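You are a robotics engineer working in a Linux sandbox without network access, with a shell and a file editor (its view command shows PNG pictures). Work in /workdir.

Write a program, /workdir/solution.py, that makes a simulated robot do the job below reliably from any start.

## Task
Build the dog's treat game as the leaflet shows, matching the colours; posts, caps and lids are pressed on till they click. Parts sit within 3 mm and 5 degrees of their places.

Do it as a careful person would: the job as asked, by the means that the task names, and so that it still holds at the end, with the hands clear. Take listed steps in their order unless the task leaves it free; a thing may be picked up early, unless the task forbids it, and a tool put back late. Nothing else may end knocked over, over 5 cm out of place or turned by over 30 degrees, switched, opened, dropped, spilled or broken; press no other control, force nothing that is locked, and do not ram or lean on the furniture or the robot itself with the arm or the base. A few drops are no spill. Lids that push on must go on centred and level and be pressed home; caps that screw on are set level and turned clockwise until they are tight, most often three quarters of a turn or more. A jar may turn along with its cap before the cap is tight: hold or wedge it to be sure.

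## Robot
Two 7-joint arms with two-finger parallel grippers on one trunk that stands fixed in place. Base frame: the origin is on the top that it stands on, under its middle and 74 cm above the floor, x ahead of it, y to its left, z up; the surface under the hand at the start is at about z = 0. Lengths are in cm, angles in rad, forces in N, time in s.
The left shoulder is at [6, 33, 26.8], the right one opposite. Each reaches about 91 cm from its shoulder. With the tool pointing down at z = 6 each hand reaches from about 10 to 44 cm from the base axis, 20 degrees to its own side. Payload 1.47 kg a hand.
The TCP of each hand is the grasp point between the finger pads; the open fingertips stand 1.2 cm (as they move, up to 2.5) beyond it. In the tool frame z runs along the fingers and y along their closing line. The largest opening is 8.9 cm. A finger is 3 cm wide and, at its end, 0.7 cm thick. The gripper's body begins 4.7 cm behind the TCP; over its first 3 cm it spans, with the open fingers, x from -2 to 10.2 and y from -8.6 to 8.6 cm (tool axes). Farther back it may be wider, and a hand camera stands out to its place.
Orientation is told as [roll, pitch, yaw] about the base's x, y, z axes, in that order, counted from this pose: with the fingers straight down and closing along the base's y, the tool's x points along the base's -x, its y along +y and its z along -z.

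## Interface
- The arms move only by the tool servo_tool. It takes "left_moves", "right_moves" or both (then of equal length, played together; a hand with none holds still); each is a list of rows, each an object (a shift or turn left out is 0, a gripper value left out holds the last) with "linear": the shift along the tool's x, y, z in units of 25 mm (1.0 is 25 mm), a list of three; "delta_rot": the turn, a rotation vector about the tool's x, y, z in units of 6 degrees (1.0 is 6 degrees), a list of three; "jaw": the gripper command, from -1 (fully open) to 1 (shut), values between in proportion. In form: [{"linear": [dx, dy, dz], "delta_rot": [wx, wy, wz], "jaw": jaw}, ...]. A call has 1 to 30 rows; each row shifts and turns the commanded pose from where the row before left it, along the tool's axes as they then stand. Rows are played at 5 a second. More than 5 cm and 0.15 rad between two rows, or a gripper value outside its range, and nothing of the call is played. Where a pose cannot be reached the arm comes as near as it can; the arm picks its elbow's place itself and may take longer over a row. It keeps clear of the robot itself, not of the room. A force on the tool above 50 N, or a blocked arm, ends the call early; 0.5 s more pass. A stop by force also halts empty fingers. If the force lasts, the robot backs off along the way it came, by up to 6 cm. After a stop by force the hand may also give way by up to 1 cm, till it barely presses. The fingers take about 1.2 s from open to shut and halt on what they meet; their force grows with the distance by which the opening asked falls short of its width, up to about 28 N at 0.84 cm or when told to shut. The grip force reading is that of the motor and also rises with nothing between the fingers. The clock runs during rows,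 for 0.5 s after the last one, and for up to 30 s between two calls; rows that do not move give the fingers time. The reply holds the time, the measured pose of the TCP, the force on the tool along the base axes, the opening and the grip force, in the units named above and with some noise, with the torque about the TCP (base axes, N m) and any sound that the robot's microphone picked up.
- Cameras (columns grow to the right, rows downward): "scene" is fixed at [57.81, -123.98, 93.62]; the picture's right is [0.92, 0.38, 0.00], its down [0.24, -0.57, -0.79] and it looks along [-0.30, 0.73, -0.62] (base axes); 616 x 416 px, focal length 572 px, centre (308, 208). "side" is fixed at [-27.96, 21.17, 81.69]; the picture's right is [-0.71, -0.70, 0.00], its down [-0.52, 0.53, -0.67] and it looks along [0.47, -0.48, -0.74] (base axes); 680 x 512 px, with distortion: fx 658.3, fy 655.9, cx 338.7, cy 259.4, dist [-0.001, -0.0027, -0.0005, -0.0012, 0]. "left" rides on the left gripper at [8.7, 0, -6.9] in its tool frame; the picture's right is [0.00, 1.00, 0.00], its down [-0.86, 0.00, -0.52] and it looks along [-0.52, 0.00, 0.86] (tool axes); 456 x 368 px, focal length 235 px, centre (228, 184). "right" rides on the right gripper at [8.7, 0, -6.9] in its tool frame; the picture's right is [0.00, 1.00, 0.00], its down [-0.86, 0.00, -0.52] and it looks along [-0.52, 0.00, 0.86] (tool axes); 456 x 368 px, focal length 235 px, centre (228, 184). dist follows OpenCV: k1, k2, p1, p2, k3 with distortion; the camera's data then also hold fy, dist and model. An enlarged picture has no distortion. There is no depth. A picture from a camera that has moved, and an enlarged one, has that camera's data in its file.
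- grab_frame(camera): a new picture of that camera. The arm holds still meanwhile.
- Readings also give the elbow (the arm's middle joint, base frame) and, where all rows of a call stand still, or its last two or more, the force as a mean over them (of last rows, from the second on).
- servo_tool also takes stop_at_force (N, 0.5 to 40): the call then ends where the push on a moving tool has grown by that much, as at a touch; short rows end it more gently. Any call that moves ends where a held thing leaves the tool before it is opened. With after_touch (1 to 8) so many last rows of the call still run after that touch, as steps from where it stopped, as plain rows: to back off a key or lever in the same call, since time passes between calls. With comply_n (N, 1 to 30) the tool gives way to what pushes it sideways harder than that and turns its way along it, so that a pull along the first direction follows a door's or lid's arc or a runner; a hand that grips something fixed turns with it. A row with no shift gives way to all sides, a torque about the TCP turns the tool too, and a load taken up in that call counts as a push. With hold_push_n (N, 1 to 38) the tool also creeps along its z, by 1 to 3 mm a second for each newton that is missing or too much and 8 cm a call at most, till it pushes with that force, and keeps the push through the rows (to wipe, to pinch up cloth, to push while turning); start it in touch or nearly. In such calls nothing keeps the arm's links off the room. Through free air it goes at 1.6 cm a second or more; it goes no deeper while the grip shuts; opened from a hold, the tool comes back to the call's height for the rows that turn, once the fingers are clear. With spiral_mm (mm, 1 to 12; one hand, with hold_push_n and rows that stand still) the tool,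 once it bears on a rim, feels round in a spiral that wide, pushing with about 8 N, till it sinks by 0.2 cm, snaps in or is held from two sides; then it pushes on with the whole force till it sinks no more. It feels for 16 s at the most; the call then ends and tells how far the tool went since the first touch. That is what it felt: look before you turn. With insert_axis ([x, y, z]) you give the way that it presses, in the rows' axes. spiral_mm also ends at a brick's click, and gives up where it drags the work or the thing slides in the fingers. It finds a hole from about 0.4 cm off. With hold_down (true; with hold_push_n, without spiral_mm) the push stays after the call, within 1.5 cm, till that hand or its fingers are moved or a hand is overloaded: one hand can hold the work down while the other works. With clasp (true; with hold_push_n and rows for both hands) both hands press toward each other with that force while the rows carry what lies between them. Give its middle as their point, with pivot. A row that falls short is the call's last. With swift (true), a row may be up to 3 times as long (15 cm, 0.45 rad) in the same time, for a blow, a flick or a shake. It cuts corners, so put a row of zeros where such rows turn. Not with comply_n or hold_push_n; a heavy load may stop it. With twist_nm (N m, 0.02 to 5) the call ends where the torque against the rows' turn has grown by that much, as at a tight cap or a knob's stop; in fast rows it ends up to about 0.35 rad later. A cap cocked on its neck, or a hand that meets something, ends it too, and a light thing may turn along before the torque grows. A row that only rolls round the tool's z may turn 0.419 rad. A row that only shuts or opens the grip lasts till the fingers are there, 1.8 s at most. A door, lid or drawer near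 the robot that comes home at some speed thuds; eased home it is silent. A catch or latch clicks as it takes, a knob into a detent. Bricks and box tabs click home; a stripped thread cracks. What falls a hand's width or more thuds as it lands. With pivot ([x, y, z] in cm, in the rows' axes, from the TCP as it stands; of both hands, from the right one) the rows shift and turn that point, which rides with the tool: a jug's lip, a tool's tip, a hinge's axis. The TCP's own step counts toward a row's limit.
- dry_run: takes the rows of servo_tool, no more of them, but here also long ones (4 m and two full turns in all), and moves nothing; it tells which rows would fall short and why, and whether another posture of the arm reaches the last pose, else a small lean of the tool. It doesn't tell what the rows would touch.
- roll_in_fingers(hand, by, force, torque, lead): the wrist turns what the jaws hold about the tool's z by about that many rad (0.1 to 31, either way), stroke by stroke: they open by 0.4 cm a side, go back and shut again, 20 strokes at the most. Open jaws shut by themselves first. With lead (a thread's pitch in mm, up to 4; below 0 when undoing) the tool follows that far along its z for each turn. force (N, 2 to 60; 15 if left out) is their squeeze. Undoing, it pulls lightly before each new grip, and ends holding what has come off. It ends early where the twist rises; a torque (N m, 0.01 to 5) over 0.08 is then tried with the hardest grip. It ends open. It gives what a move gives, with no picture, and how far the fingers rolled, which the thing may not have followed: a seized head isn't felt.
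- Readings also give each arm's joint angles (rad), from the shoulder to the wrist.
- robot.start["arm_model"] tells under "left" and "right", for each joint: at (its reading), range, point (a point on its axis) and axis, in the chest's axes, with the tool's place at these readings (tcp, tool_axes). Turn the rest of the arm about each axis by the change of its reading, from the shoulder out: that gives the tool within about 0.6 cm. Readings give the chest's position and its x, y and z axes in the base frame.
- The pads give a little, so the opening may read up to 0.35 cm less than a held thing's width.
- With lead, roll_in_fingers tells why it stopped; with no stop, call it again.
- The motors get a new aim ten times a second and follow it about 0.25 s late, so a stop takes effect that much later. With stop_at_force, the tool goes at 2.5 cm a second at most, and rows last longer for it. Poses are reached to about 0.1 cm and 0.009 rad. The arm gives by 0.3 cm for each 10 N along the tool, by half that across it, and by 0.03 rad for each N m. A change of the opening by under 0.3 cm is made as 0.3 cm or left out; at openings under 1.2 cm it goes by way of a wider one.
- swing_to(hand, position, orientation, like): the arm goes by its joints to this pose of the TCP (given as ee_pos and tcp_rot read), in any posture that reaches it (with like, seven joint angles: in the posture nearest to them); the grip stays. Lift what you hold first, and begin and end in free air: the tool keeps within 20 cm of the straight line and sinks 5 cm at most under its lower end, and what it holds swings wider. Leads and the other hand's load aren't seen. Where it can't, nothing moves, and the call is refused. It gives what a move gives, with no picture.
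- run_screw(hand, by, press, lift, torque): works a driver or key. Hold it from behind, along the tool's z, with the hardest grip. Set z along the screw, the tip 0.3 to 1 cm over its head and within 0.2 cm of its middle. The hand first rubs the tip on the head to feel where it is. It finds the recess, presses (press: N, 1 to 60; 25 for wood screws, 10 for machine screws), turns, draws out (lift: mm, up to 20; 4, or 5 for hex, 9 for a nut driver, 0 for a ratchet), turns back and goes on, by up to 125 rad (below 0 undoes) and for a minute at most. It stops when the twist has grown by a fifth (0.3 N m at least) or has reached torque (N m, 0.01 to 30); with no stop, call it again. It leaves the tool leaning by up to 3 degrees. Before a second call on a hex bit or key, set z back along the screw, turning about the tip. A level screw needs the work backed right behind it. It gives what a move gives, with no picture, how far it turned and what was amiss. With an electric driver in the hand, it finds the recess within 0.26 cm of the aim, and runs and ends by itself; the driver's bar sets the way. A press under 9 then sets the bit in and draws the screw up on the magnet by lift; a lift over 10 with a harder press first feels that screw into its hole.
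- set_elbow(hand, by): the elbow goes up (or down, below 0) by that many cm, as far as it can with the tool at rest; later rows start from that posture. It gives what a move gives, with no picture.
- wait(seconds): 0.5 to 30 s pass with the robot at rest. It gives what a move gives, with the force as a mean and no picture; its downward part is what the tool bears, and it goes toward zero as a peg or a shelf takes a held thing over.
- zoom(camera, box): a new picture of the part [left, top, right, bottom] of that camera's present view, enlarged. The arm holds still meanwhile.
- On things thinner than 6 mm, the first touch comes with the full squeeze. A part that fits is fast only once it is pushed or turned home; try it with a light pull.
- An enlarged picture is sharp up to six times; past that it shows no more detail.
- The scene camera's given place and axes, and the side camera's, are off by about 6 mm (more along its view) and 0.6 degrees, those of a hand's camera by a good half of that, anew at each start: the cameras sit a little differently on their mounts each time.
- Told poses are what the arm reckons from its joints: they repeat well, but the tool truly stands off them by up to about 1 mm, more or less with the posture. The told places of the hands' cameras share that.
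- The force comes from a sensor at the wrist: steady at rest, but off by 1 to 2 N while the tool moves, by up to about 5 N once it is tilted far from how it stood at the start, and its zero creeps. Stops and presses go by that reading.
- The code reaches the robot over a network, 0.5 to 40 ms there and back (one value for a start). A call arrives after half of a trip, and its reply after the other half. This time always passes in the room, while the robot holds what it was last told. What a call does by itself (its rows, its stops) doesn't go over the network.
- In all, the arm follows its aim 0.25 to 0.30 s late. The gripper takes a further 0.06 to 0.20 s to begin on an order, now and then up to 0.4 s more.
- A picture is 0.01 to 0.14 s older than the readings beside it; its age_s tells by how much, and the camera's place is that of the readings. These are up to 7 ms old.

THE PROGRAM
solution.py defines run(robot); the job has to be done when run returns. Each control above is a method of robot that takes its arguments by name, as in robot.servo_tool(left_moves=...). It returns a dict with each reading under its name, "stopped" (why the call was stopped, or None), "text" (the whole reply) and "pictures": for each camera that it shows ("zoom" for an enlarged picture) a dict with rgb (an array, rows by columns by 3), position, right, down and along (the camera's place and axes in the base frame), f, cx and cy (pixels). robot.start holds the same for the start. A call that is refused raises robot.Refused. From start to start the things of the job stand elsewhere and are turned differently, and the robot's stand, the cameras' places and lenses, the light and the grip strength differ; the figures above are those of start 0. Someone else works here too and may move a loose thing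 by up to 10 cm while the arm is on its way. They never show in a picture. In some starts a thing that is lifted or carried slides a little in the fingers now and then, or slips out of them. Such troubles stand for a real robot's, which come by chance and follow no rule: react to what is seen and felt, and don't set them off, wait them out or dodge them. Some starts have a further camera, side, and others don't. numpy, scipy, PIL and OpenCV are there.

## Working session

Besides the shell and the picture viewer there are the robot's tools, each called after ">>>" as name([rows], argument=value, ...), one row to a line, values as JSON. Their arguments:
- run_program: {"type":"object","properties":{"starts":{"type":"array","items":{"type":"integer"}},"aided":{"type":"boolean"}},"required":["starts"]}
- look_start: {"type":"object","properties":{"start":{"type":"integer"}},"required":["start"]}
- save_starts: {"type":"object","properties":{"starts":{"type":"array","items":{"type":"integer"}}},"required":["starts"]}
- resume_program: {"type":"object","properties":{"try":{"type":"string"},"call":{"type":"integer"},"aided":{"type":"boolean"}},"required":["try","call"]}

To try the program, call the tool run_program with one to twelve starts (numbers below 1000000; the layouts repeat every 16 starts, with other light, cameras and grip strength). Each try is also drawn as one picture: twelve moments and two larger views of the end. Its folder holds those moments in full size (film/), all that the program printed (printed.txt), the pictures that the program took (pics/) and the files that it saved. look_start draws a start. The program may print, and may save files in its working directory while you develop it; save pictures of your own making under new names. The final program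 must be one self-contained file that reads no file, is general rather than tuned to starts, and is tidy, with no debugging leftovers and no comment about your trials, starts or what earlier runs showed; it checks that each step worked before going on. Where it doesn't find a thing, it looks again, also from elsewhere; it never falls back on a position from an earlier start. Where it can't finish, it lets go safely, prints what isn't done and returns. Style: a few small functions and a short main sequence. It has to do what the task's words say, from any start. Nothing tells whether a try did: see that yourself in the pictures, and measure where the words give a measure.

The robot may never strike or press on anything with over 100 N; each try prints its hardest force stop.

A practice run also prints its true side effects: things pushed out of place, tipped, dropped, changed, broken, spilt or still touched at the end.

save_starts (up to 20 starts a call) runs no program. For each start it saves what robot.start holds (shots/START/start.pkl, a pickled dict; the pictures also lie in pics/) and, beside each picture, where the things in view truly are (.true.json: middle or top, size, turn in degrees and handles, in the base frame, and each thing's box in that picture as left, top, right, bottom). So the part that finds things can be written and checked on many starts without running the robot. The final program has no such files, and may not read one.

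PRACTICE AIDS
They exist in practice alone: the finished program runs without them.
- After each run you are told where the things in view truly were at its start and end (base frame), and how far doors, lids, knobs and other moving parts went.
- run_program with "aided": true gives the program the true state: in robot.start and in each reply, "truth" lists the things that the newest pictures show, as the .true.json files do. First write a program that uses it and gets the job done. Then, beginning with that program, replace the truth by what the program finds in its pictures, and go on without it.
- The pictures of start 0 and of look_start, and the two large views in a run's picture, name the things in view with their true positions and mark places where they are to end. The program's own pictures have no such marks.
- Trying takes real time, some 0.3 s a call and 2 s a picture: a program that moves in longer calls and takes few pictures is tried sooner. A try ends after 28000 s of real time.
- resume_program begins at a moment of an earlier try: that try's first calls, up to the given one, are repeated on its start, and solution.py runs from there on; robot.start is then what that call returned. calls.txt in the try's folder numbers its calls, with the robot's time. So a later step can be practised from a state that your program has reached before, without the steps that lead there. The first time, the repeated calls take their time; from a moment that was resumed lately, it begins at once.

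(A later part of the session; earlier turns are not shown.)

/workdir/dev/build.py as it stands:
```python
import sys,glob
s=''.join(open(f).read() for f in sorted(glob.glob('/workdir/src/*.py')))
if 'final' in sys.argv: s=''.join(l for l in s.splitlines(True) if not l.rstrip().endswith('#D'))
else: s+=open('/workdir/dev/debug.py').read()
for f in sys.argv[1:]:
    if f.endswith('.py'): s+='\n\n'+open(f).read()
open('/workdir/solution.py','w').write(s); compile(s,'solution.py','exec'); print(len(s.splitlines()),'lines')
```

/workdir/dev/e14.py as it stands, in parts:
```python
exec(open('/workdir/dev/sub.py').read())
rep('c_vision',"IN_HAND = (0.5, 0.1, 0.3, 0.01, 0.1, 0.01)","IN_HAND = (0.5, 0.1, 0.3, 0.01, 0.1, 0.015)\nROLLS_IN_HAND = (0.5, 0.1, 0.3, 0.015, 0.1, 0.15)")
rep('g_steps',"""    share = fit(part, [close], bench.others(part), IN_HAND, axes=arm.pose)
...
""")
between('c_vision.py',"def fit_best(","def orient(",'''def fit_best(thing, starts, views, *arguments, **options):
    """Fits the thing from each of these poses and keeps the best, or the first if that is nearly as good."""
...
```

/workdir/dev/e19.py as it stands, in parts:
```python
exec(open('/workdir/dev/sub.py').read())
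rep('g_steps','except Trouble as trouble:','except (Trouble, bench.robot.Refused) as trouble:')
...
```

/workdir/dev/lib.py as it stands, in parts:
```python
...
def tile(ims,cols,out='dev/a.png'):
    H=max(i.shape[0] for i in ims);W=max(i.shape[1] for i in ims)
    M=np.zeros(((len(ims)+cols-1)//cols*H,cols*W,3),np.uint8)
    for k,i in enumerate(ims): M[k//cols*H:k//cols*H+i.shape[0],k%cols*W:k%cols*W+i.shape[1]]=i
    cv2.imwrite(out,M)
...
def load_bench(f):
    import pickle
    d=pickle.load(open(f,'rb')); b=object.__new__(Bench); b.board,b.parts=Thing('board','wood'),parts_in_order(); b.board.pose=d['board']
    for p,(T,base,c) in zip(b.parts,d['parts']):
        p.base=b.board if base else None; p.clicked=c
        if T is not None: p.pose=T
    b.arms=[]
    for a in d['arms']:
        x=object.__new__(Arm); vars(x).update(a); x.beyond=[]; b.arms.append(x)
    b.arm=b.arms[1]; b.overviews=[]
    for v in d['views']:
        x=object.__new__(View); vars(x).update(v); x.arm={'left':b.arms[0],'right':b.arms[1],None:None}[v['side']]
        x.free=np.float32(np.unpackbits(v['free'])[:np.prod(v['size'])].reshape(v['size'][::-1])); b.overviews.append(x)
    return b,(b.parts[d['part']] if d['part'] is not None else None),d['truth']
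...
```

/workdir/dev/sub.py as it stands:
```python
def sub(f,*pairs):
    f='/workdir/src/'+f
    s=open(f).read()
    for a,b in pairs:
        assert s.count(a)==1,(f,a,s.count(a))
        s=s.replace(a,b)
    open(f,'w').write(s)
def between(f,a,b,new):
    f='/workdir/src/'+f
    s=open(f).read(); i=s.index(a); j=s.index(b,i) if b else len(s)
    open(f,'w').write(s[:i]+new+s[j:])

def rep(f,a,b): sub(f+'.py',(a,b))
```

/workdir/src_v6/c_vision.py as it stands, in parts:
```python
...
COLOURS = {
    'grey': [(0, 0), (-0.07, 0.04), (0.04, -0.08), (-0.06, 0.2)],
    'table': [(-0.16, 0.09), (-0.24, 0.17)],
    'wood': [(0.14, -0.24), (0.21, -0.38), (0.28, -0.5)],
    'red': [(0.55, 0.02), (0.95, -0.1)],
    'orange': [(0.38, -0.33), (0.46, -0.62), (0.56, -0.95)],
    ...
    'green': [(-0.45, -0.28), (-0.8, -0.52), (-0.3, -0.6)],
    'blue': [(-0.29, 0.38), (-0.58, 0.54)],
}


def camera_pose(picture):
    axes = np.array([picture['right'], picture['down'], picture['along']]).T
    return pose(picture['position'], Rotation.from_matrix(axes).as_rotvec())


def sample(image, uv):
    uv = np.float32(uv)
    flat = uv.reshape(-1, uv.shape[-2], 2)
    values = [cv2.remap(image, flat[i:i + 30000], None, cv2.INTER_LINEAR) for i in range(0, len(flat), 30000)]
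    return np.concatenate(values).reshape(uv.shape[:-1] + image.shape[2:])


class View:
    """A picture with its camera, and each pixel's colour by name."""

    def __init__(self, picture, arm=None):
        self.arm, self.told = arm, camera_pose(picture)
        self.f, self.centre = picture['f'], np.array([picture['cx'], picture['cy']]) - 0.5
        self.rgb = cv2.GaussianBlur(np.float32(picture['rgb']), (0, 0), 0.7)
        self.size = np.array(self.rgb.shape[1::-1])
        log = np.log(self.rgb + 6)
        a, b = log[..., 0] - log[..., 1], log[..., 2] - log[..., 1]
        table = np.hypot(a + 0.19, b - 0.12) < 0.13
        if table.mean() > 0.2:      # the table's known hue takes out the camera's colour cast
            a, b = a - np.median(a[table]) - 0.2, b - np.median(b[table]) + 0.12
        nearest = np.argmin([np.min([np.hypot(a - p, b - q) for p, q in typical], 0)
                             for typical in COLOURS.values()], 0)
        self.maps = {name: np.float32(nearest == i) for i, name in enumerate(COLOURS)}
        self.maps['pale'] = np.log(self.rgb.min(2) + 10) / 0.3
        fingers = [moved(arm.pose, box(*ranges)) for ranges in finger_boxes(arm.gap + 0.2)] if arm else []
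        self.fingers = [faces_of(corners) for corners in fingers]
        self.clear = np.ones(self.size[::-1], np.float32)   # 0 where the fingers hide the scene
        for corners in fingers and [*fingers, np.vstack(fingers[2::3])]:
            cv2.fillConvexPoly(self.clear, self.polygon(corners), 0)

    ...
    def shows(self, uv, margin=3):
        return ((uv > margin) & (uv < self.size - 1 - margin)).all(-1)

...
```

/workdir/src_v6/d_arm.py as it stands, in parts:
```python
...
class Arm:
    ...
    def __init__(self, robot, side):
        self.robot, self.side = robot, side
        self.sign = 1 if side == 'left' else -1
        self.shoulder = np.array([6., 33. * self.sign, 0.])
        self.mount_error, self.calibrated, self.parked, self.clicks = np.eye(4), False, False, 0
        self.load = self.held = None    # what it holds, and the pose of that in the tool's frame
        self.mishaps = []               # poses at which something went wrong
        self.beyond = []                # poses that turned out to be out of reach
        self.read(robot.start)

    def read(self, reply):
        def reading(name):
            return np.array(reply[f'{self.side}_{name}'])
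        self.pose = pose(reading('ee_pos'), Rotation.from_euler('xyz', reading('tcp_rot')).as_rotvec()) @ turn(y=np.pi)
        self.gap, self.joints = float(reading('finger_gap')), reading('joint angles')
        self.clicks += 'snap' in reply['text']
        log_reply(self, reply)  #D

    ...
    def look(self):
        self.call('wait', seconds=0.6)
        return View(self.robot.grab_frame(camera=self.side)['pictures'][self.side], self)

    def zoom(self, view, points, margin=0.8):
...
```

```bash
cd /workdir && cat dev/debug.py; cat dev/measure.py; cat dev/sub.py; ls dev
```

```text
# ---- debugging
np.set_printoptions(precision=2,suppress=True,linewidth=200)
_L={'n':0,'t':0,'truth':[],'pic':0}
def log(*a):
    with open('log.txt','a') as f: f.write(' '.join(f'{x:.2f}' if isinstance(x,(float,np.floating)) else str(x) for x in a)+'\n')
def log_reply(arm,r):
    _L['t']=r['time_s']; _L['truth']=r.get('truth') or _L['truth']
    extra=[l for l in r['text'].split('\n') if not l.startswith(('left','right','chest','time_s','truth','stopped')) and l.strip()]
    h=arm.side
    with open('moves.txt','a') as f: f.write(f"t={r['time_s']} {h} p={r[h+'_ee_pos']} F={r[h+'_force']} gap={r[h+'_finger_gap']} q={r[h+'_joint angles']} el={r[h+'_elbow']} {(r['stopped'] or '')[:200]} {extra}\n")
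    if (r['stopped'] and 'as much as was asked' not in r['stopped']) or any('heard' in e for e in extra): log('   !',f"t={r['time_s']}",(r['stopped'] or '')[:110],[e[:80] for e in extra if 'heard' in e])
def log_fit(bench,thing,views,share,*Ts):
    _L['pic']+=1
    log(f"fit#{_L['pic']} t={_L['t']}",thing,share,thing.centre(),np.degrees(heading_of(thing.pose[:,0])),*[f"{T[:3,3]}{np.degrees(turn_of(T if T[2,2]>0 else turn(x=np.pi)@T))}" for T in Ts])
    if thing.name!='board' and _L['truth'] and len(views)==3:
        t=min(_L['truth'],key=lambda t:norm(thing.centre()-t['centre'])); log('    truth',t['name'],thing.centre()-t['centre'],t['tilt'],round(np.degrees(np.arccos(np.clip(thing.pose[2,2],-1,1)))))
    v=views[-1]; im=np.clip(v.rgb,0,255).astype(np.uint8)[...,::-1].copy()
    for c,P,n in v.outline(thing,bench.others(thing)):
        for u in v.project(moved(thing.pose,P)): cv2.circle(im,tuple(int(k) for k in np.round(u)),1,(255,0,255),-1)
    cv2.imwrite(f"fit{_L['pic']:03d}.jpg",im)
def log_trouble(bench,part,trouble):
    import pickle
    _L['n']+=1
    log('TROUBLE',_L['n'],f"t={_L['t']}",part,trouble)
    def vw(v): return dict(told=v.told,f=v.f,centre=v.centre,size=v.size,free=np.packbits(v.free>0.5),side=v.arm and v.arm.side)
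    pickle.dump(dict(board=bench.board.pose,parts=[(p.pose,bool(p.base),p.clicked) for p in bench.parts],part=part and bench.parts.index(part),truth=_L['truth'],
        arms=[{k:v for k,v in vars(a).items() if k not in ('robot','load')} for a in bench.arms],views=[vw(v) for v in bench.overviews]),open(f"trouble{_L['n']}.pkl",'wb'))
import numpy as np
# true end positions as told after the run: board x y yaw | 3 cups | 2 tubes (yaw) | red, yellow, blue post+cap (yaw) | 2 lids
D={
4001:"30.4 -23.6 -72|29.1 -34.1 23.3 -15.6 26.3 -24.8|35.7 -26.8 -72 32.8 -17.7 108|31.3 -13.2 -72 31.3 -13.2 -72 34.2 -22.3 -73 34.2 -22.3 -73 37.2 -31.5 -72 37.2 -31.5 108|35.7 -26.8 32.8 -17.7",
4002:"27.7 -22.6 -83|22.1 -13.6 23.3 -23.1 24.5 -32.7|32.3 -26.9 97 31.1 -17.3 97|30.5 -12.6 -83 30.5 -12.6 -83 31.7 -22.2 -83 31.7 -22.2 7 32.8 -31.7 -83 32.8 -31.7 -172|32.3 -26.9 31.0 -17.4",
4003:"45.3 -0.8 -178|35.7 3.2 54.9 3.9 45.3 3.5|50.4 -4.7 -178 40.6 -5.0 2|55.1 -4.5 -178 55.1 -4.5 -88 45.5 -4.8 -178 45.5 -4.8 -178 35.9 -5.1 -179 35.9 -5.1 -178|50.4 -4.7 40.6 -5.0",
4005:"30.8 -23.4 -89|26.5 -13.7 26.5 -33.0 26.6 -23.4|34.9 -28.2 91 34.8 -18.7 91|34.7 -13.7 -89 34.8 -13.7 -89 34.8 -23.3 -89 34.8 -23.3 -89 35.0 -32.9 91 35.0 -32.9 91|35.0 -28.2 34.8 -18.7",
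4006:"31.4 -28.8 -94|27.1 -28.6 27.7 -18.9 26.4 -38.1|35.1 -33.9 -94 35.7 -24.4 86|36.0 -19.5 -94 36.0 -19.5 -93 35.4 -29.1 -94 35.4 -29.1 -94 34.8 -38.6 87 34.8 -38.6 87|35.7 -24.4 35.1 -33.9",
4007:"24.7 -23.3 -104|18.3 -31.5 20.5 -22.2 22.7 -12.9|27.4 -28.9 76 29.7 -19.7 76|30.8 -14.9 -104 30.8 -14.9 -104 28.6 -24.3 -104 28.6 -24.3 -14 26.3 -33.6 -104 26.3 -33.6 -104|27.4 -28.9 29.7 -19.7",
4008:"34.1 -28.8 -83|28.7 -19.6 30.9 -38.8 29.7 -29.2|38.6 -32.9 -83 37.5 -23.7 97|36.9 -18.7 97 36.9 -18.7 -83 38.0 -28.3 -84 38.0 -28.3 7 39.2 -37.8 97 39.2 -37.8 97|37.5 -23.7 38.6 -32.9",
4009:"30.5 -23.8 -65|30.5 -34.4 22.4 -16.7 26.5 -25.7|36.1 -26.4 -65 32.1 -17.7 115|30.1 -13.4 -65 30.1 -13.4 -65 34.1 -22.1 115 34.1 -22.1 114 38.1 -30.8 115 38.1 -30.8 114|32.1 -17.7 36.1 -26.4",
4011:"34.3 -27.6 -108|27.2 -35.4 33.2 -17.0 30.2 -26.2|36.7 -33.4 73 39.5 -24.4 73|41.0 -19.7 -108 41.0 -19.7 -107 38.1 -28.8 -109 38.1 -28.8 -108 35.2 -38.0 -107 35.2 -38.0 -17|39.5 -24.4 36.7 -33.4",
4013:"25.8 -21.9 -92|21.2 -31.3 21.8 -12.1 21.6 -21.6|29.7 -27.0 88 29.9 -17.4 88|30.1 -12.4 -92 30.1 -12.4 -92 29.8 -22.0 88 29.8 -22.0 -92 29.5 -31.6 -92 29.5 -31.6 -92|29.9 -17.4 29.7 -27.0",
4014:"24.1 -26.6 -92|20.0 -16.8 19.7 -26.3 19.5 -35.9|27.9 -31.5 88 28.2 -22.0 88|28.3 -17.1 -92 28.3 -17.1 -92 28.1 -26.7 -92 28.1 -26.7 -2 27.8 -36.3 88 27.8 -36.3 88|28.2 -22.0 27.9 -31.5",
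4015:"29.6 -25.8 -78|23.4 -17.3 27.3 -36.2 25.4 -26.7|34.5 -29.5 -78 32.6 -20.4 102|31.5 -15.6 -78 31.5 -15.6 -78 33.5 -25.0 102 33.5 -25.0 -78 35.5 -34.3 102 35.5 -34.3 102|34.5 -29.5 32.6 -20.4"}
for s,t in D.items():
    b,c,tu,p,l=[np.array(x.split(),float) for x in t.split('|')]; a=np.radians(b[2]); R=np.array([[np.cos(a),np.sin(a)],[-np.sin(a),np.cos(a)]])
    loc=lambda q:(q[:,:2]-b[:2])@R.T
    c,tu,p,l=c.reshape(-1,2),tu.reshape(-1,3),p.reshape(-1,3),l.reshape(-1,2)
    def e(q,xs,y): q=loc(q); q=q[np.argsort(q[:,0])]; return 10*np.hypot(q[:,0]-xs,q[:,1]-y).max()
    pe=10*np.hypot(*(loc(p)-np.c_[np.repeat([-9.6,0,9.6],2),[4]*6]).T).max()
    ang=max(abs((np.r_[tu[:,2],p[::2,2]]-b[2]+90)%180-90).max(),abs((p[1::2,2]-b[2]+45)%90-45).max())
    print(s,f'mm: cups {e(c,[-9.6,0,9.6],-4.32):.1f} tubes {e(tu,[-4.8,4.8],4):.1f} lids {e(l,[-4.8,4.8],4):.1f} posts+caps {pe:.1f}  deg {ang:.0f}')
def sub(f,*pairs):
    f='/workdir/src/'+f
    s=open(f).read()
    for a,b in pairs:
        assert s.count(a)==1,(f,a,s.count(a))
        s=s.replace(a,b)
    open(f,'w').write(s)
def between(f,a,b,new):
    f='/workdir/src/'+f
    s=open(f).read(); i=s.index(a); j=s.index(b,i) if b else len(s)
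    open(f,'w').write(s[:i]+new+s[j:])

def rep(f,a,b): sub(f+'.py',(a,b))
a.png
b.png
base.py
brief.sh
build.py
c1.py
c2.py
calls.py
debug.py
e1.py
e10.py
e11.py
e12.py
e13.py
e14.py
e15.py
e16.py
e17.py
e18.py
e19.py
e2.py
e3.py
e4.py
e5.py
e6.py
e7.py
e8.py
e9.py
final_v6.py
fix0.npy
inhand.pkl
inhand_o.pkl
lib.py
m.png
m0.png
m1.png
m1.py
m2.png
m2.py
m3.png
m3.py
m4.py
m5.py
measure.py
mont.py
o1.txt
s1.py
s2.py
sol_012.py
sub.py
summ.py
t1.py
t10.py
t11.py
t12.py
t13.py
t14.py
t15.py
t16.py
t17.py
t18.py
t19.py
t2.py
t20.py
t21.py
t22.py
t23.py
t24.py
t25.py
t3.py
t4.py
t5.py
t6.py
t6v.py
t7.py
t8.py
t9.py
util.py
vis0.py
x1.py
x2.py
x3.py
x4.py
x5.py
x6.py
x7.py
x8.py
```

```bash
cd /workdir && python3 - <<'EOF'
def show(d):
    L=[l.split() for l in open(d+'/calls.txt')]
    s='';t0=0
    for l in L:
        t=float(l[1]); k=l[3]
        c={'servo_tool':'%.1f'%(t-t0),'wait':'w','grab_frame':'G','zoom':'Z','dry_run':'\n[%s]D'%l[0],'set_elbow':'E'}.get(k,k)
        s+=c+' '; t0=t
    print(s); print()
show('runs/038_start4003')
EOF
grep -n "pressed\|=====\|  !" runs/039_start4003/log.txt | head -80
```

```text
1.2 2.0 1.2 2.1 E 1.2 6.6 1.4 E w G 1.3 6.6 1.4 E w G G G 4.0 4.1 w G E 4.2 w G 2.7 w G 1.0 4.8 w G Z 2.6 w G Z 4.3 w G Z 4.3 w G Z 2.6 w G Z 12.3 5.8 
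[54]D 0.8 6.3 w G Z 2.7 w G Z E 4.2 w G Z 4.2 w G Z 2.7 w G Z 2.7 1.4 4.6 w G Z 
[83]D 0.8 0.7 2.6 w G 2.2 1.4 1.8 1.7 4.3 w G Z Z 2.6 1.5 2.8 4.1 2.8 1.6 1.6 1.1 2.6 4.2 1.2 w G Z 1.1 E 
[114]D 1.6 1.1 3.6 w G Z 
[121]D 0.8 0.9 2.6 w G 2.5 1.3 1.8 1.7 4.2 w G Z Z 2.7 1.2 2.5 4.2 2.6 1.6 1.8 1.3 2.6 4.2 1.2 w G Z 1.1 E 
[152]D 1.4 1.0 3.8 w G Z 
[159]D 0.8 0.8 2.5 w G 2.2 1.4 1.8 1.7 4.2 w G Z Z 2.3 1.2 2.9 4.2 2.9 1.6 1.7 1.4 2.6 4.0 1.2 w G Z 1.1 E 
[190]D 1.5 1.0 3.2 w G Z 
[197]D 0.8 0.8 2.6 w G 2.3 1.9 1.8 1.6 4.1 w G Z Z 2.0 1.2 4.5 1.1 2.0 w G Z 1.1 E 
[222]D 1.2 1.0 6.6 2.1 w G Z 
[230]D 0.8 0.8 2.6 w G 2.5 2.1 1.8 1.8 6.7 1.8 w G Z Z 1.7 1.2 4.3 1.2 1.7 w G Z 1.1 E 
[256]D 1.3 E 1.0 4.8 w G Z 
[264]D 0.8 0.7 2.6 w G 2.5 1.4 1.7 E 1.6 2.5 w G Z Z 1.8 1.3 2.6 2.6 1.9 2.0 1.8 1.6 2.8 4.2 2.6 2.3 1.1 w G Z 1.1 E 
[298]D 1.3 1.2 4.4 w G Z 
[305]D 0.8 0.8 2.7 w G 2.5 2.2 1.7 1.6 4.2 w G Z Z 2.0 1.3 2.7 2.8 2.0 1.8 1.7 1.4 2.8 4.2 1.2 w G Z 1.0 E 
[336]D 1.4 0.9 3.6 w G Z 
[343]D 0.8 0.7 2.6 w G 2.2 1.9 1.8 1.6 4.2 w G Z Z 2.0 1.4 2.5 2.8 2.0 2.0 1.6 1.3 2.8 4.1 1.1 w G Z 1.0 E 
[374]D 1.6 0.9 5.0 w G Z 
[381]D 0.7 0.9 2.6 w G 2.2 2.0 1.7 1.6 2.6 w G Z Z 2.3 1.4 2.9 2.7 2.2 1.6 1.8 1.3 2.8 4.4 1.2 w G Z 1.0 E 
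[412]D 1.3 1.0 5.4 w G Z 
[419]D 0.8 0.7 2.6 w G 2.5 1.9 1.7 E 1.6 6.2 E 2.9 3.3 1.2 1.5 
[436]D 1.3 2.0 5.2 w G Z 
[443]D 0.8 0.8 2.6 w G 2.3 1.9 1.8 E 1.6 3.4 w G Z Z 2.1 1.2 2.8 2.5 2.0 1.6 1.8 1.3 E 2.8 4.4 1.2 w G Z 0.9 E 
[476]D 1.2 E 1.0 5.0 w G Z 
[484]D 0.8 0.8 2.5 w G 2.5 1.3 1.8 1.6 4.4 w G Z Z 2.4 1.4 2.6 3.3 1.8 1.2 1.8 w G Z 1.3 E 
[511]D 1.2 1.0 7.4 w G Z 
[518]D 1.5 1.2 2.6 w G 2.4 1.3 1.8 E 1.6 6.0 w G Z Z 2.4 1.2 2.6 3.2 1.7 1.2 1.6 w G Z 1.3 E 
[546]D 1.2 0.9 6.6 w G Z 
[553]D 0.8 1.1 2.6 w G 2.3 1.4 1.7 1.6 4.4 w G Z Z 2.2 1.4 2.4 3.1 1.9 1.2 1.6 w G Z 1.3 E 1.3 1.2 4.2 w G 2.9 w G Z 4.3 w G Z 2.1 3.3 

31:===== red post
56:   ! t=177.2 stopped in row 20 (left hand): the force on the tool changed by as much as was asked; the commanded pose now l ['heard: snap']
57:pressed 22 0.04 1
61:===== yellow post
86:   ! t=237.5 stopped in row 19 (left hand): the force on the tool changed by as much as was asked; the commanded pose now l ['heard: snap']
87:pressed 22 0.06 1
91:===== blue post
110:   ! t=292.8 stopped in row 18 (left hand): the force on the tool changed by as much as was asked; the commanded pose now l ['heard: snap']
111:pressed 22 0.04 1
115:===== tube
135:===== tube
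155:===== red cap
175:pressed 22 0.16 0
176:   ! t=442.5  ['heard: snap']
177:pressed 32 0.02 1
181:===== yellow cap
201:===== yellow cap
221:   ! t=543.2 stopped in row 18 (left hand): the force on the tool changed by as much as was asked; the commanded pose now l ['heard: snap']
222:pressed 22 0.06 1
226:===== blue cap
244:   ! t=597.9 stopped in row 17 (left hand): the force on the tool changed by as much as was asked; the commanded pose now l ['heard: snap']
245:pressed 22 0.05 1
249:===== orange lid
274:   ! t=694.7 stopped in row 19 (left hand): the force on the tool changed by as much as was asked; the commanded pose now l ['heard: snap']
275:pressed 22 0.01 1
279:===== orange lid
302:   ! t=768.2 stopped in row 18 (left hand): the force on the tool changed by as much as was asked; the commanded pose now l ['heard: snap']
303:pressed 22 0.00 1
307:===== green cup
326:===== green cup
345:===== green cup
```

```bash
cd /workdir && python3 - <<'EOF'
exec(open('/workdir/dev/sub.py').read())
rep('c_vision', """    'blue': [(-0.29, 0.38), (-0.58, 0.54)],
}

""", """    'blue': [(-0.29, 0.38), (-0.58, 0.54)],
}
TABLE_HUE = np.array([-0.2, 0.12])


def hues_of(rgb):
    logs = np.log(cv2.GaussianBlur(np.float32(rgb), (0, 0), 0.7) + 6)
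    return logs[..., ::2] - logs[..., 1:2]


def commonest_hue(rgb):
    \"\"\"Of the hues that the table could have under a colour cast, the one that the picture shows most.\"\"\"
    counts = np.histogramdd((hues_of(rgb) - TABLE_HUE).reshape(-1, 2), 61, [(-0.305, 0.305)] * 2)[0]
    peak = np.unravel_index(cv2.GaussianBlur(counts, (0, 0), 2).argmax(), counts.shape)
    return TABLE_HUE + (np.array(peak) - 30) / 100


def colour_maps(rgb, table_hue):
    \"\"\"For each colour, 1 where it shows. The table, which has about that hue, tells the camera's colour cast.\"\"\"
    hues = hues_of(rgb)
    table = norm(hues - table_hue, axis=2) < 0.13
    a, b = np.moveaxis(hues + TABLE_HUE - (np.median(hues[table], 0) if table.mean() > 0.2 else table_hue), 2, 0)
    nearest = np.argmin([np.min([np.hypot(a - p, b - q) for p, q in typical], 0) for typical in COLOURS.values()], 0)
    return {name: np.float32(nearest == i) for i, name in enumerate(COLOURS)}

""")
between('c_vision.py', "        log = np.log(self.rgb + 6)\n", "        self.maps['pale']", """        self.maps = colour_maps(picture['rgb'], np.median(arm.table_hues, 0) if arm else TABLE_HUE)
""")
rep('d_arm', """        self.beyond = []                # poses that turned out to be out of reach
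""", """        self.beyond = []                # poses that turned out to be out of reach
        self.table_hues = [TABLE_HUE] * 2   # as expected, and then as each picture of its camera has shown it
""")
rep('d_arm', """        return View(self.robot.grab_frame(camera=self.side)['pictures'][self.side], self)
""", """        picture = self.robot.grab_frame(camera=self.side)['pictures'][self.side]
        self.table_hues.append(commonest_hue(picture['rgb']))
        return View(picture, self)
""")
EOF
sed -n 1,70p src/c_vision.py; cat dev/util.py
```

```text
# ---------------------------------------------------------------- seeing

# Typical values of log(red / green) and log(blue / green).
COLOURS = {
    'grey': [(0, 0), (-0.07, 0.04), (0.04, -0.08), (-0.06, 0.2)],
    'table': [(-0.16, 0.09), (-0.24, 0.17)],
    'wood': [(0.14, -0.24), (0.21, -0.38), (0.28, -0.5)],
    'red': [(0.55, 0.02), (0.95, -0.1)],
    'orange': [(0.38, -0.33), (0.46, -0.62), (0.56, -0.95)],
    'yellow': [(0.11, -0.6), (0.16, -1.05)],
    'green': [(-0.45, -0.28), (-0.8, -0.52), (-0.3, -0.6)],
    'blue': [(-0.29, 0.38), (-0.58, 0.54)],
}
TABLE_HUE = np.array([-0.2, 0.12])


def hues_of(rgb):
    logs = np.log(cv2.GaussianBlur(np.float32(rgb), (0, 0), 0.7) + 6)
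    return logs[..., ::2] - logs[..., 1:2]


def commonest_hue(rgb):
    """Of the hues that the table could have under a colour cast, the one that the picture shows most."""
    counts = np.histogramdd((hues_of(rgb) - TABLE_HUE).reshape(-1, 2), 61, [(-0.305, 0.305)] * 2)[0]
    peak = np.unravel_index(cv2.GaussianBlur(counts, (0, 0), 2).argmax(), counts.shape)
    return TABLE_HUE + (np.array(peak) - 30) / 100


def colour_maps(rgb, table_hue):
    """For each colour, 1 where it shows. The table, which has about that hue, tells the camera's colour cast."""
    hues = hues_of(rgb)
    table = norm(hues - table_hue, axis=2) < 0.13
    a, b = np.moveaxis(hues + TABLE_HUE - (np.median(hues[table], 0) if table.mean() > 0.2 else table_hue), 2, 0)
    nearest = np.argmin([np.min([np.hypot(a - p, b - q) for p, q in typical], 0) for typical in COLOURS.values()], 0)
    return {name: np.float32(nearest == i) for i, name in enumerate(COLOURS)}


def camera_pose(picture):
    axes = np.array([picture['right'], picture['down'], picture['along']]).T
    return pose(picture['position'], Rotation.from_matrix(axes).as_rotvec())


def sample(image, uv):
    uv = np.float32(uv)
    flat = uv.reshape(-1, uv.shape[-2], 2)
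    values = [cv2.remap(image, flat[i:i + 30000], None, cv2.INTER_LINEAR) for i in range(0, len(flat), 30000)]
    return np.concatenate(values).reshape(uv.shape[:-1] + image.shape[2:])


class View:
    """A picture with its camera, and each pixel's colour by name."""

    def __init__(self, picture, arm=None):
        self.arm, self.told = arm, camera_pose(picture)
        self.f, self.centre = picture['f'], np.array([picture['cx'], picture['cy']]) - 0.5
        self.rgb = cv2.GaussianBlur(np.float32(picture['rgb']), (0, 0), 0.7)
        self.size = np.array(self.rgb.shape[1::-1])
        self.maps = colour_maps(picture['rgb'], np.median(arm.table_hues, 0) if arm else TABLE_HUE)
        self.maps['pale'] = np.log(self.rgb.min(2) + 10) / 0.3
        fingers = [moved(arm.pose, box(*ranges)) for ranges in finger_boxes(arm.gap + 0.2)] if arm else []
        self.fingers = [faces_of(corners) for corners in fingers]
        self.clear = np.ones(self.size[::-1], np.float32)   # 0 where the fingers hide the scene
        for corners in fingers and [*fingers, np.vstack(fingers[2::3])]:
            cv2.fillConvexPoly(self.clear, self.polygon(corners), 0)

    def camera(self):
        return self.told @ self.arm.mount_error if self.arm else self.told

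import json, glob, pickle, cv2, numpy as np
def load(path):
    path=path.replace('.png','')
    d=json.load(open(path+'.json'))
    p={k:(np.array(v) if isinstance(v,list) else v) for k,v in d.items()}
    p['rgb']=cv2.imread(path+'.png')[...,::-1].copy()
    return p
def truth(s):
    th={}
    for f in glob.glob(f'shots/{s}/pics/*.true.json'):
        for t in json.load(open(f))['things']:
            th[(t['name'],tuple(t['centre']))]=t
    return list(th.values())
def proj(pic,X):
    d=np.array(X,float)-pic['position']
    return np.stack([pic['cx']+pic['f']*(d@pic['right'])/(d@pic['along']),pic['cy']+pic['f']*(d@pic['down'])/(d@pic['along'])],-1)
def ray(pic,u,v):
    return pic['along']+pic['right']*(u-pic['cx'])/pic['f']+pic['down']*(v-pic['cy'])/pic['f']
def back(pic,u,v,z=0):
    r=ray(pic,u,v); return pic['position']+r*(z-pic['position'][2])/r[2]
```

```bash
cd /workdir && cat > dev/t26.py <<'EOF'
exec(open('/workdir/dev/lib.py').read())
PAL=np.uint8([(128,128,128),(200,160,90),(120,170,210),(0,0,220),(0,130,255),(0,240,240),(0,170,0),(220,40,0)])
def lab(m): return np.argmax([m[k] for k in COLOURS],0)
out=[]
for d in sorted(glob.glob('runs/038_start*')):
    hs={'left':[TABLE_HUE]*2,'right':[TABLE_HUE]*2}; cam=None; ch=[]
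    for f in sorted(glob.glob(d+'/pics/*.png'))[4:]:
        k=f.split('_')[-1][:-4]
        if k in('scene','side'): continue
        rgb=cv2.imread(f)[...,::-1]
        if k!='zoom': cam=k; hs[cam].append(commonest_hue(rgb))
        a,b=lab(colour_maps(rgb,TABLE_HUE)),lab(colour_maps(rgb,np.median(hs[cam],0)))
        c=((a!=b)).mean(); ch.append(c)
        out.append((c,f,cv2.resize(np.hstack([rgb[...,::-1],PAL[a],PAL[b]]),(810,218),interpolation=cv2.INTER_AREA)))
    print(d,len(ch),'mean %.3f max %.3f'%(np.mean(ch),max(ch)),np.median(hs['left'],0),np.median(hs['right'],0))
out.sort(key=lambda o:-o[0])
A=[o for o in out if '4009' in o[1]][::25][:5]; B=[o for o in out if '4009' not in o[1]][:21:3]
for o in A+B: print('%.2f'%o[0],o[1])
tile([o[2] for o in A+B],2)
EOF
time python3 dev/t26.py
```

```text
runs/038_start4001 142 mean 0.011 max 0.155 [-0.2   0.12] [-0.25  0.16]
runs/038_start4002 168 mean 0.002 max 0.058 [-0.2   0.12] [-0.2   0.09]
runs/038_start4003 137 mean 0.003 max 0.043 [-0.18  0.1 ] [-0.19  0.07]
runs/038_start4005 151 mean 0.029 max 0.241 [-0.2   0.12] [-0.15  0.04]
runs/038_start4006 124 mean 0.011 max 0.135 [-0.2   0.12] [-0.24  0.17]
runs/038_start4007 126 mean 0.006 max 0.050 [-0.2   0.12] [-0.16  0.1 ]
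runs/038_start4008 193 mean 0.010 max 0.192 [-0.2   0.12] [-0.15  0.07]
runs/038_start4009 175 mean 0.687 max 0.917 [-0.2   0.12] [-0.03  0.02]
runs/038_start4011 127 mean 0.007 max 0.109 [-0.2   0.12] [-0.25  0.15]
runs/038_start4013 124 mean 0.003 max 0.029 [-0.2   0.12] [-0.2   0.08]
runs/038_start4014 133 mean 0.011 max 0.086 [-0.2   0.12] [-0.16  0.13]
runs/038_start4015 124 mean 0.001 max 0.012 [-0.2   0.12] [-0.21  0.1 ]
0.92 runs/038_start4009/pics/511_zoom.png
0.82 runs/038_start4009/pics/148_zoom.png
0.76 runs/038_start4009/pics/379_right.png
0.74 runs/038_start4009/pics/180_right.png
0.71 runs/038_start4009/pics/636_right.png
0.24 runs/038_start4005/pics/519_zoom.png
0.19 runs/038_start4005/pics/437_zoom.png
0.16 runs/038_start4005/pics/610_zoom.png
0.14 runs/038_start4005/pics/208_zoom.png
0.14 runs/038_start4006/pics/572_zoom.png
0.12 runs/038_start4005/pics/062_zoom.png
0.12 runs/038_start4001/pics/251_zoom.png
real	4m38.434s
user	4m15.276s
sys	0m22.754s
```

View /workdir/dev/a.png

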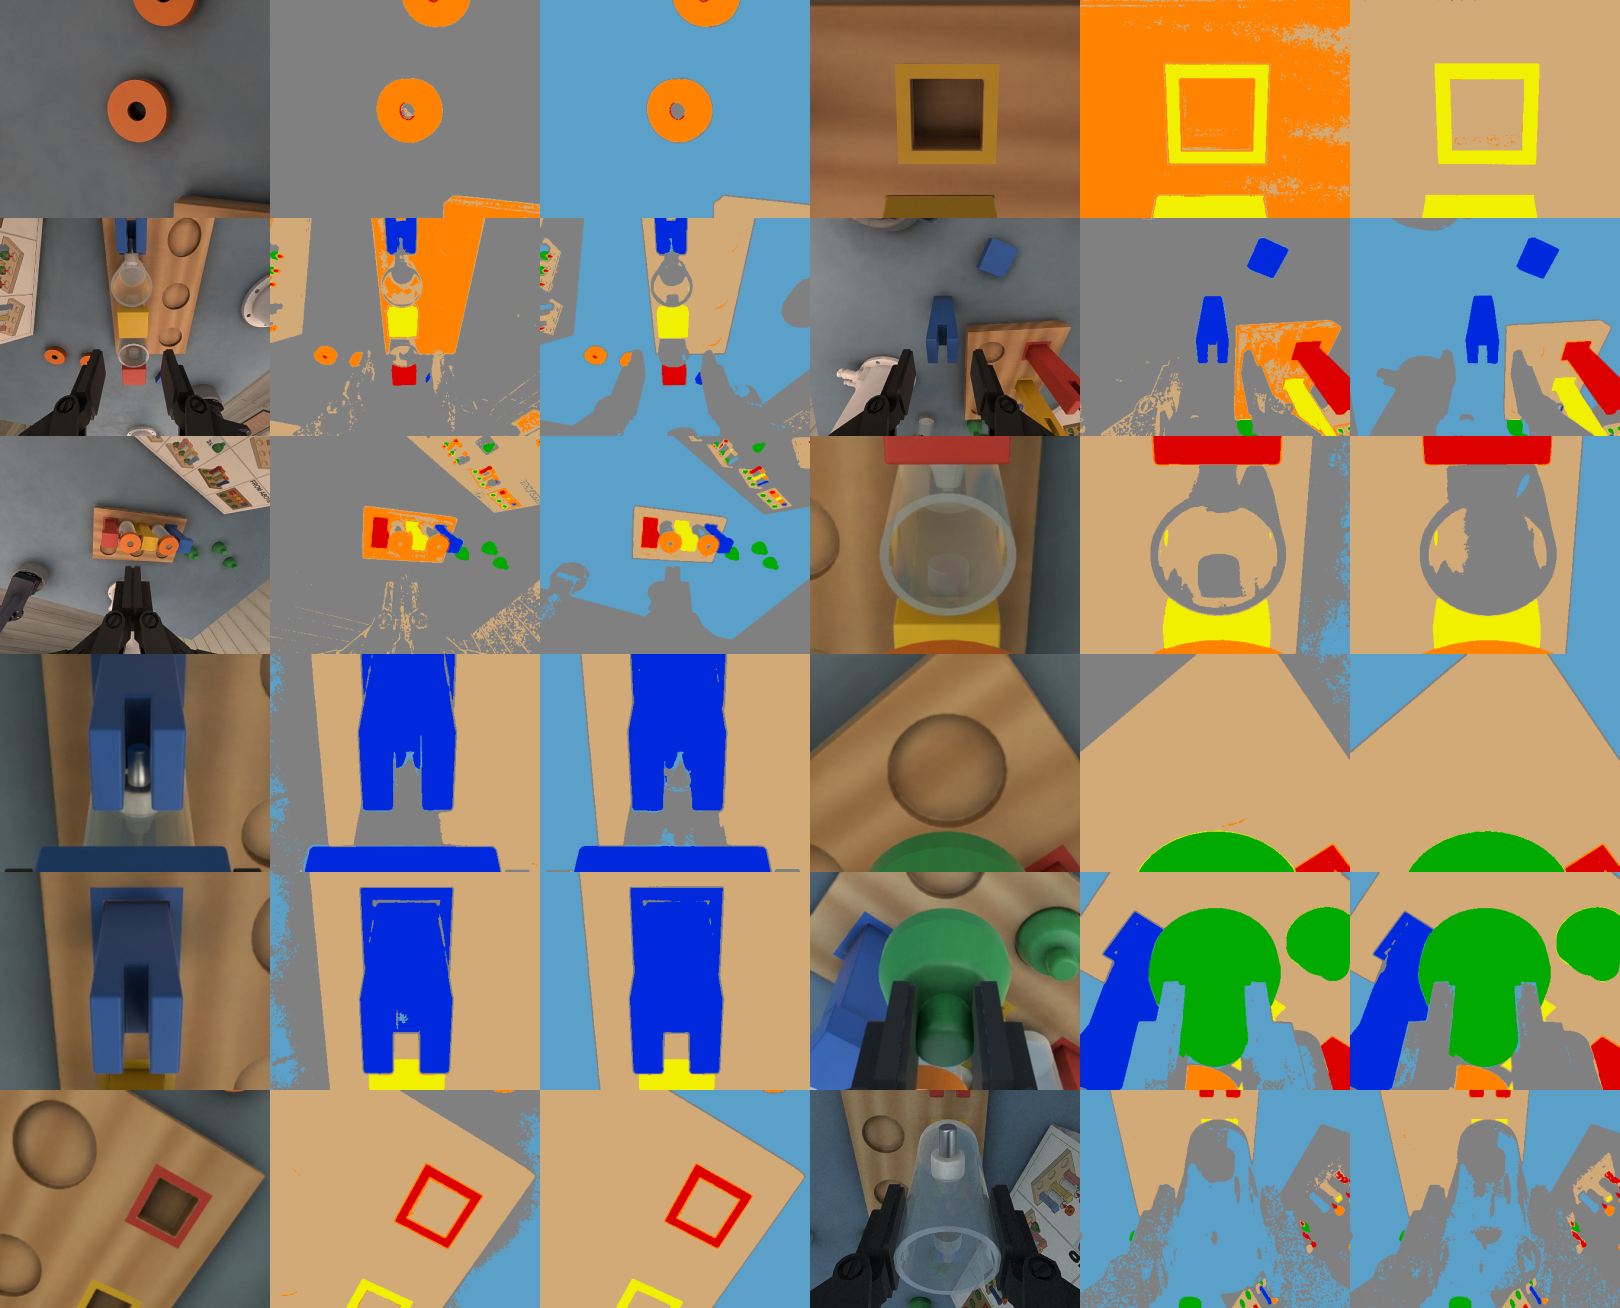

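```bash
cd /workdir && cat >> dev/lib.py <<'EOF'
EOF
sed -i "s/x=object.__new__(Arm); vars(x).update(a); x.beyond=\[\]/x=object.__new__(Arm); x.table_hues=[TABLE_HUE]; vars(x).update(a); x.beyond=[]/" dev/lib.py && python3 dev/build.py && cat dev/brief.sh
```

```text
1469 lines
#!/bin/bash
# brief.sh run [starts]: the story of each try in a few lines
r=$1; shift
for d in $( [ $# -gt 0 ] && for s in "$@"; do echo runs/${r}_start$s; done || ls -d runs/${r}_start* ); do
echo "## $d  $(grep ===== $d/log.txt | uniq | wc -l) parts  $(tail -1 $d/calls.txt)"
grep -E "DROP|TROUBLE|truth|False \[|out of place|   ! " $d/log.txt | grep -v "heard: snap" | grep -v "t=[0-9.]*  \['heard: thud" | sed -E 's/stopped in row [0-9]+ //; s/; the commanded.*//; s/ +/ /g' | cut -c1-150 | uniq
grep -A3 Traceback $d/printed.txt >/dev/null && tail -4 $d/printed.txt
done
```

>>> run_program(starts=[4009,4005,74], aided=true)

```text
start 4009: the program ran to its end; ended at 780 s after 542 calls; force stops 0; side effects: none; picture: runs/040_start4009/film.png
truly, at the start (base frame, cm): treat game board middle [30.5, -23.7, 1.4], turned -65.0 degrees; green cup middle [35.3, -45.9, 2.3], turned 59.0 degrees; green cup middle [42.6, -54.3, 2.3], turned 79.0 degrees; green cup middle [40.4, -64.8, 2.3], turned 73.0 degrees; treat tube middle [20.0, -48.1, 5.0], turned -56.0 degrees; treat tube middle [21.4, -62.2, 5.0], turned -77.0 degrees; red post middle [9.9, 0.2, 6.0], turned -96.0 degrees; red post cap middle [19.6, 15.5, 1.0], turned -74.0 degrees; yellow post middle [11.4, 5.4, 6.0], turned -101.0 degrees; yellow post cap middle [22.1, 9.0, 1.0], turned -86.0 degrees; blue post middle [11.4, -11.7, 6.0], turned -68.0 degrees; blue post cap middle [15.6, -2.6, 1.0],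 turned -88.0 degrees; orange lid middle [37.4, -0.5, 0.8], turned 92.0 degrees; orange lid middle [46.2, 1.2, 0.8], turned 76.0 degrees; leaflet middle [62.1, -24.0, 13.3], turned -90.0 degrees
truly, at the end (base frame, cm): treat game board middle [30.7, -23.9, 1.4], turned -65.0 degrees; green cup middle [30.8, -34.6, 4.2], turned -53.0 degrees; green cup middle [22.7, -16.9, 4.2], turned -74.0 degrees; green cup middle [26.7, -25.8, 4.2], turned -7.0 degrees; treat tube middle [36.4, -26.6, 9.1], turned -65.0 degrees; treat tube middle [32.4, -18.0, 9.1], turned 115.0 degrees; red post middle [30.3, -13.5, 6.9], turned -66.0 degrees; red post cap middle [30.3, -13.5, 12.7], turned -66.0 degrees; yellow post middle [34.3, -22.3, 6.9], turned 115.0 degrees; yellow post cap middle [34.3, -22.3, 12.7], turned 114.0 degrees; blue post middle [38.3, -31.0, 6.9], turned 115.0 degrees; blue post cap middle [38.3, -31.0, 12.7], turned 115.0 degrees; orange lid middle [36.4, -26.6, 13.8], turned -30.0 degrees; orange lid middle [32.4, -18.0, 13.8], turned 162.0 degrees
The game is built.

start 4005: the program ran to its end; ended at 807 s after 546 calls; force stops 0; side effects: none; picture: runs/040_start4005/film.png
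truly, at the start (base frame, cm): treat game board middle [30.7, -23.3, 1.4], turned -89.0 degrees; green cup middle [39.6, -44.7, 2.3], turned 98.0 degrees; green cup middle [34.6, -53.0, 2.3], turned 56.0 degrees; green cup middle [40.6, -65.6, 2.3], turned 67.0 degrees; treat tube middle [17.8, -47.4, 5.0], turned -114.0 degrees; treat tube middle [19.7, -61.0, 5.0], turned -101.0 degrees; red post middle [12.6, 11.3, 6.0], turned -113.0 degrees; red post cap middle [20.8, 10.8, 1.0], turned -98.0 degrees; yellow post middle [12.6, -8.6, 6.0], turned -94.0 degrees; yellow post cap middle [27.0, 5.3, 1.0], turned -87.0 degrees; blue post middle [20.7, 0.9, 6.0], turned -84.0 degrees; blue post cap middle [26.1, -4.2, 1.0], turned -101.0 degrees; orange lid middle [33.3, -3.5, 0.8], turned 112.0 degrees; orange lid middle [29.7, 13.5, 0.8], turned 120.0 degrees; leaflet middle [59.9, -30.1, 13.3], turned -81.0 degrees
truly, at the end (base frame, cm): treat game board middle [30.9, -23.1, 1.4], turned -89.0 degrees; green cup middle [26.4, -13.5, 4.2], turned -88.0 degrees; green cup middle [26.5, -23.1, 4.2], turned -111.0 degrees; green cup middle [26.6, -32.8, 4.2], turned -51.0 degrees; treat tube middle [35.0, -27.9, 9.1], turned 91.0 degrees; treat tube middle [34.8, -18.4, 9.1], turned 91.0 degrees; red post middle [34.7, -13.4, 6.9], turned -89.0 degrees; red post cap middle [34.7, -13.4, 12.7], turned -89.0 degrees; yellow post middle [34.9, -23.0, 6.9], turned -89.0 degrees; yellow post cap middle [34.9, -23.0, 12.7], turned -89.0 degrees; blue post middle [35.0, -32.6, 6.9], turned 91.0 degrees; blue post cap middle [35.0, -32.6, 12.7], turned 91.0 degrees; orange lid middle [34.9, -27.9, 13.8], turned 110.0 degrees; orange lid middle [34.7, -18.4, 13.8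], turned 149.0 degrees
The game is built.

start 74: the program ran to its end; ended at 805 s after 548 calls; force stops 0; side effects: none; picture: runs/040_start74/film.png
truly, at the start (base frame, cm): treat game board middle [23.7, -23.0, 1.4], turned -81.0 degrees; green cup middle [29.2, -43.3, 2.3], turned 101.0 degrees; green cup middle [35.5, -56.5, 2.3], turned 71.0 degrees; green cup middle [30.6, -66.9, 2.3], turned 81.0 degrees; treat tube middle [18.5, -46.7, 5.0], turned -70.0 degrees; treat tube middle [21.7, -64.3, 5.0], turned -118.0 degrees; red post middle [17.4, 15.8, 6.0], turned -114.0 degrees; red post cap middle [15.8, 6.2, 1.0], turned -51.0 degrees; yellow post middle [8.7, 2.8, 6.0], turned -57.0 degrees; yellow post cap middle [24.3, 4.5, 1.0], turned -85.0 degrees; blue post middle [12.5, -3.2, 6.0], turned -115.0 degrees; blue post cap middle [20.0, -1.6, 1.0], turned -84.0 degrees; orange lid middle [43.5, -0.8, 0.8], turned 98.0 degrees; orange lid middle [26.5, 14.3, 0.8], turned 107.0 degrees; leaflet middle [62.0, -23.5, 13.3], turned -98.0 degrees
truly, at the end (base frame, cm): treat game board middle [23.7, -23.2, 1.4], turned -81.0 degrees; green cup middle [21.0, -33.3, 4.2], turned 142.0 degrees; green cup middle [19.5, -23.9, 4.2], turned 63.0 degrees; green cup middle [17.8, -14.3, 4.2], turned -70.0 degrees; treat tube middle [28.5, -27.2, 9.1], turned 99.0 degrees; treat tube middle [26.9, -17.9, 9.1], turned 99.0 degrees; red post middle [26.1, -13.1, 6.9], turned -81.0 degrees; red post cap middle [26.1, -13.1, 12.7], turned 9.0 degrees; yellow post middle [27.6, -22.5, 6.9], turned -81.0 degrees; yellow post cap middle [27.6, -22.5, 12.7], turned -81.0 degrees; blue post middle [29.2, -32.0, 6.9], turned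 99.0 degrees; blue post cap middle [29.2, -32.0, 12.7], turned 99.0 degrees; orange lid middle [28.5, -27.2, 13.8], turned 166.0 degrees; orange lid middle [26.9, -17.9, 13.8], turned 149.0 degrees
The game is built.
```

```bash
cd /workdir && bash dev/brief.sh 040; for s in 4009 4005 74; do echo == $s; grep -E "^error|pressed|lowered" runs/040_start$s/log.txt | cut -c1-100 | grep -E "^error" | head -13; done; python3 - <<'EOF'
import re,glob
for d in sorted(glob.glob('/workdir/runs/040_*'))+['/workdir/runs/039_start4009']:
    sh=[float(m.group(1)) for m in re.finditer(r'fit#\d+ t=[\d.]+ [a-z ]+ ([\d.]+) ',open(d+'/log.txt').read()) if float(m.group(1))>0]
    import numpy as np; print(d,len(sh),np.percentile(sh,[0,5,25,50]).round(2))
EOF
```

```text
## runs/040_start4005  9 parts  546 807.1 s servo_tool
out of place
## runs/040_start4009  9 parts  542 780.5 s servo_tool
out of place
## runs/040_start74  9 parts  548 805.4 s servo_tool
out of place
== 4009
error red post [ 0.   -0.01  0.  ] [ 0.42 -0.48 -0.57]
error yellow post [ 0.01 -0.03 -0.09] [ 0.5   0.11 -0.26]
error blue post [0.02 0.04 0.05] [ 0.01 -0.29  0.24]
error tube [-0.03  0.04  0.09] [ 0.13  0.54 -0.32]
error tube [ 0.05  0.01 -0.  ] [ 0.04 -0.77 -0.13]
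error red cap [-0.08 -0.06  0.05] [ 0.38 -0.31 -0.51]
error yellow cap [-0.   -0.02  0.02] [ 0.59  0.06 -0.14]
error blue cap [-0.01 -0.    0.01] [ 0.42 -0.04  0.16]
error orange lid [-0.09  0.06  0.16] [-1.36 -0.76  0.58]
error orange lid [0.01 0.11 0.17] [-0.05 -0.   -0.08]
error green cup [ 0.12 -0.09 -0.08] [0.16 0.65 0.22]
error green cup [ 0.07 -0.24  0.15] [0.22 1.23 0.28]
error green cup [ 0.27 -0.01  0.13] [-0.77  1.56 -0.85]
== 4005
error red post [ 0.01 -0.02 -0.01] [ 0.07 -0.45 -0.01]
error yellow post [-0.01 -0.01 -0.06] [-0.03 -0.56 -0.01]
error blue post [0.02 0.04 0.  ] [ 0.05 -0.17 -0.06]
error tube [-0.    0.04  0.06] [-0.15  0.19  0.13]
error tube [ 0.06 -0.03  0.04] [-0.12  0.01  0.02]
error red cap [-0.07  0.03  0.01] [-0.13 -0.36  0.02]
error yellow cap [ 0.01 -0.01  0.05] [ 0.35  0.06 -0.08]
error blue cap [-0.01 -0.02 -0.01] [ 0.15 -0.47 -0.02]
error orange lid [-0.01 -0.04  0.17] [0.53 0.36 0.42]
error orange lid [-0.02  0.    0.18] [-0.09 -0.5  -0.2 ]
error green cup [ 0.11 -0.14 -0.04] [ 0.27  0.4  -0.5 ]
error green cup [ 0.15  0.   -0.04] [-0.1   0.43 -0.67]
error green cup [ 0.16  0.02 -0.04] [-0.68  1.17  0.21]
== 74
error red post [-0.01 -0.02 -0.06] [ 0.29 -0.39  0.02]
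error yellow post [-0.01 -0.   -0.06] [ 0.17 -0.32 -0.31]
error blue post [ 0.02  0.01 -0.07] [ 0.12 -0.14 -0.08]
error tube [-0.03  0.01  0.09] [-0.52  0.89  0.15]
error tube [-0.12 -0.01  0.08] [-0.41  0.64  0.48]
error red cap [-0.05 -0.01 -0.04] [ 0.08 -0.21 -0.15]
error yellow cap [-0.   -0.    0.06] [ 0.39  0.14 -0.27]
error blue cap [-0.   -0.01  0.  ] [ 0.41 -0.06  0.03]
error orange lid [ 0.02 -0.    0.15] [ 0.19 -0.38 -0.4 ]
error orange lid [0.13 0.02 0.14] [0.2  0.25 0.48]
error green cup [ 0.04 -0.12  0.01] [0.53 0.47 0.1 ]
error green cup [ 0.1  -0.   -0.15] [-0.03 -0.26 -0.17]
error green cup [-0.02  0.06 -0.14] [0.1  0.03 0.24]
/workdir/runs/040_start4005 82 [0.72 0.74 0.87 0.93]
/workdir/runs/040_start4009 82 [0.68 0.72 0.89 0.93]
/workdir/runs/040_start74 82 [0.68 0.73 0.9  0.94]
/workdir/runs/039_start4009 150 [0.31 0.54 0.75 0.9 ]
```

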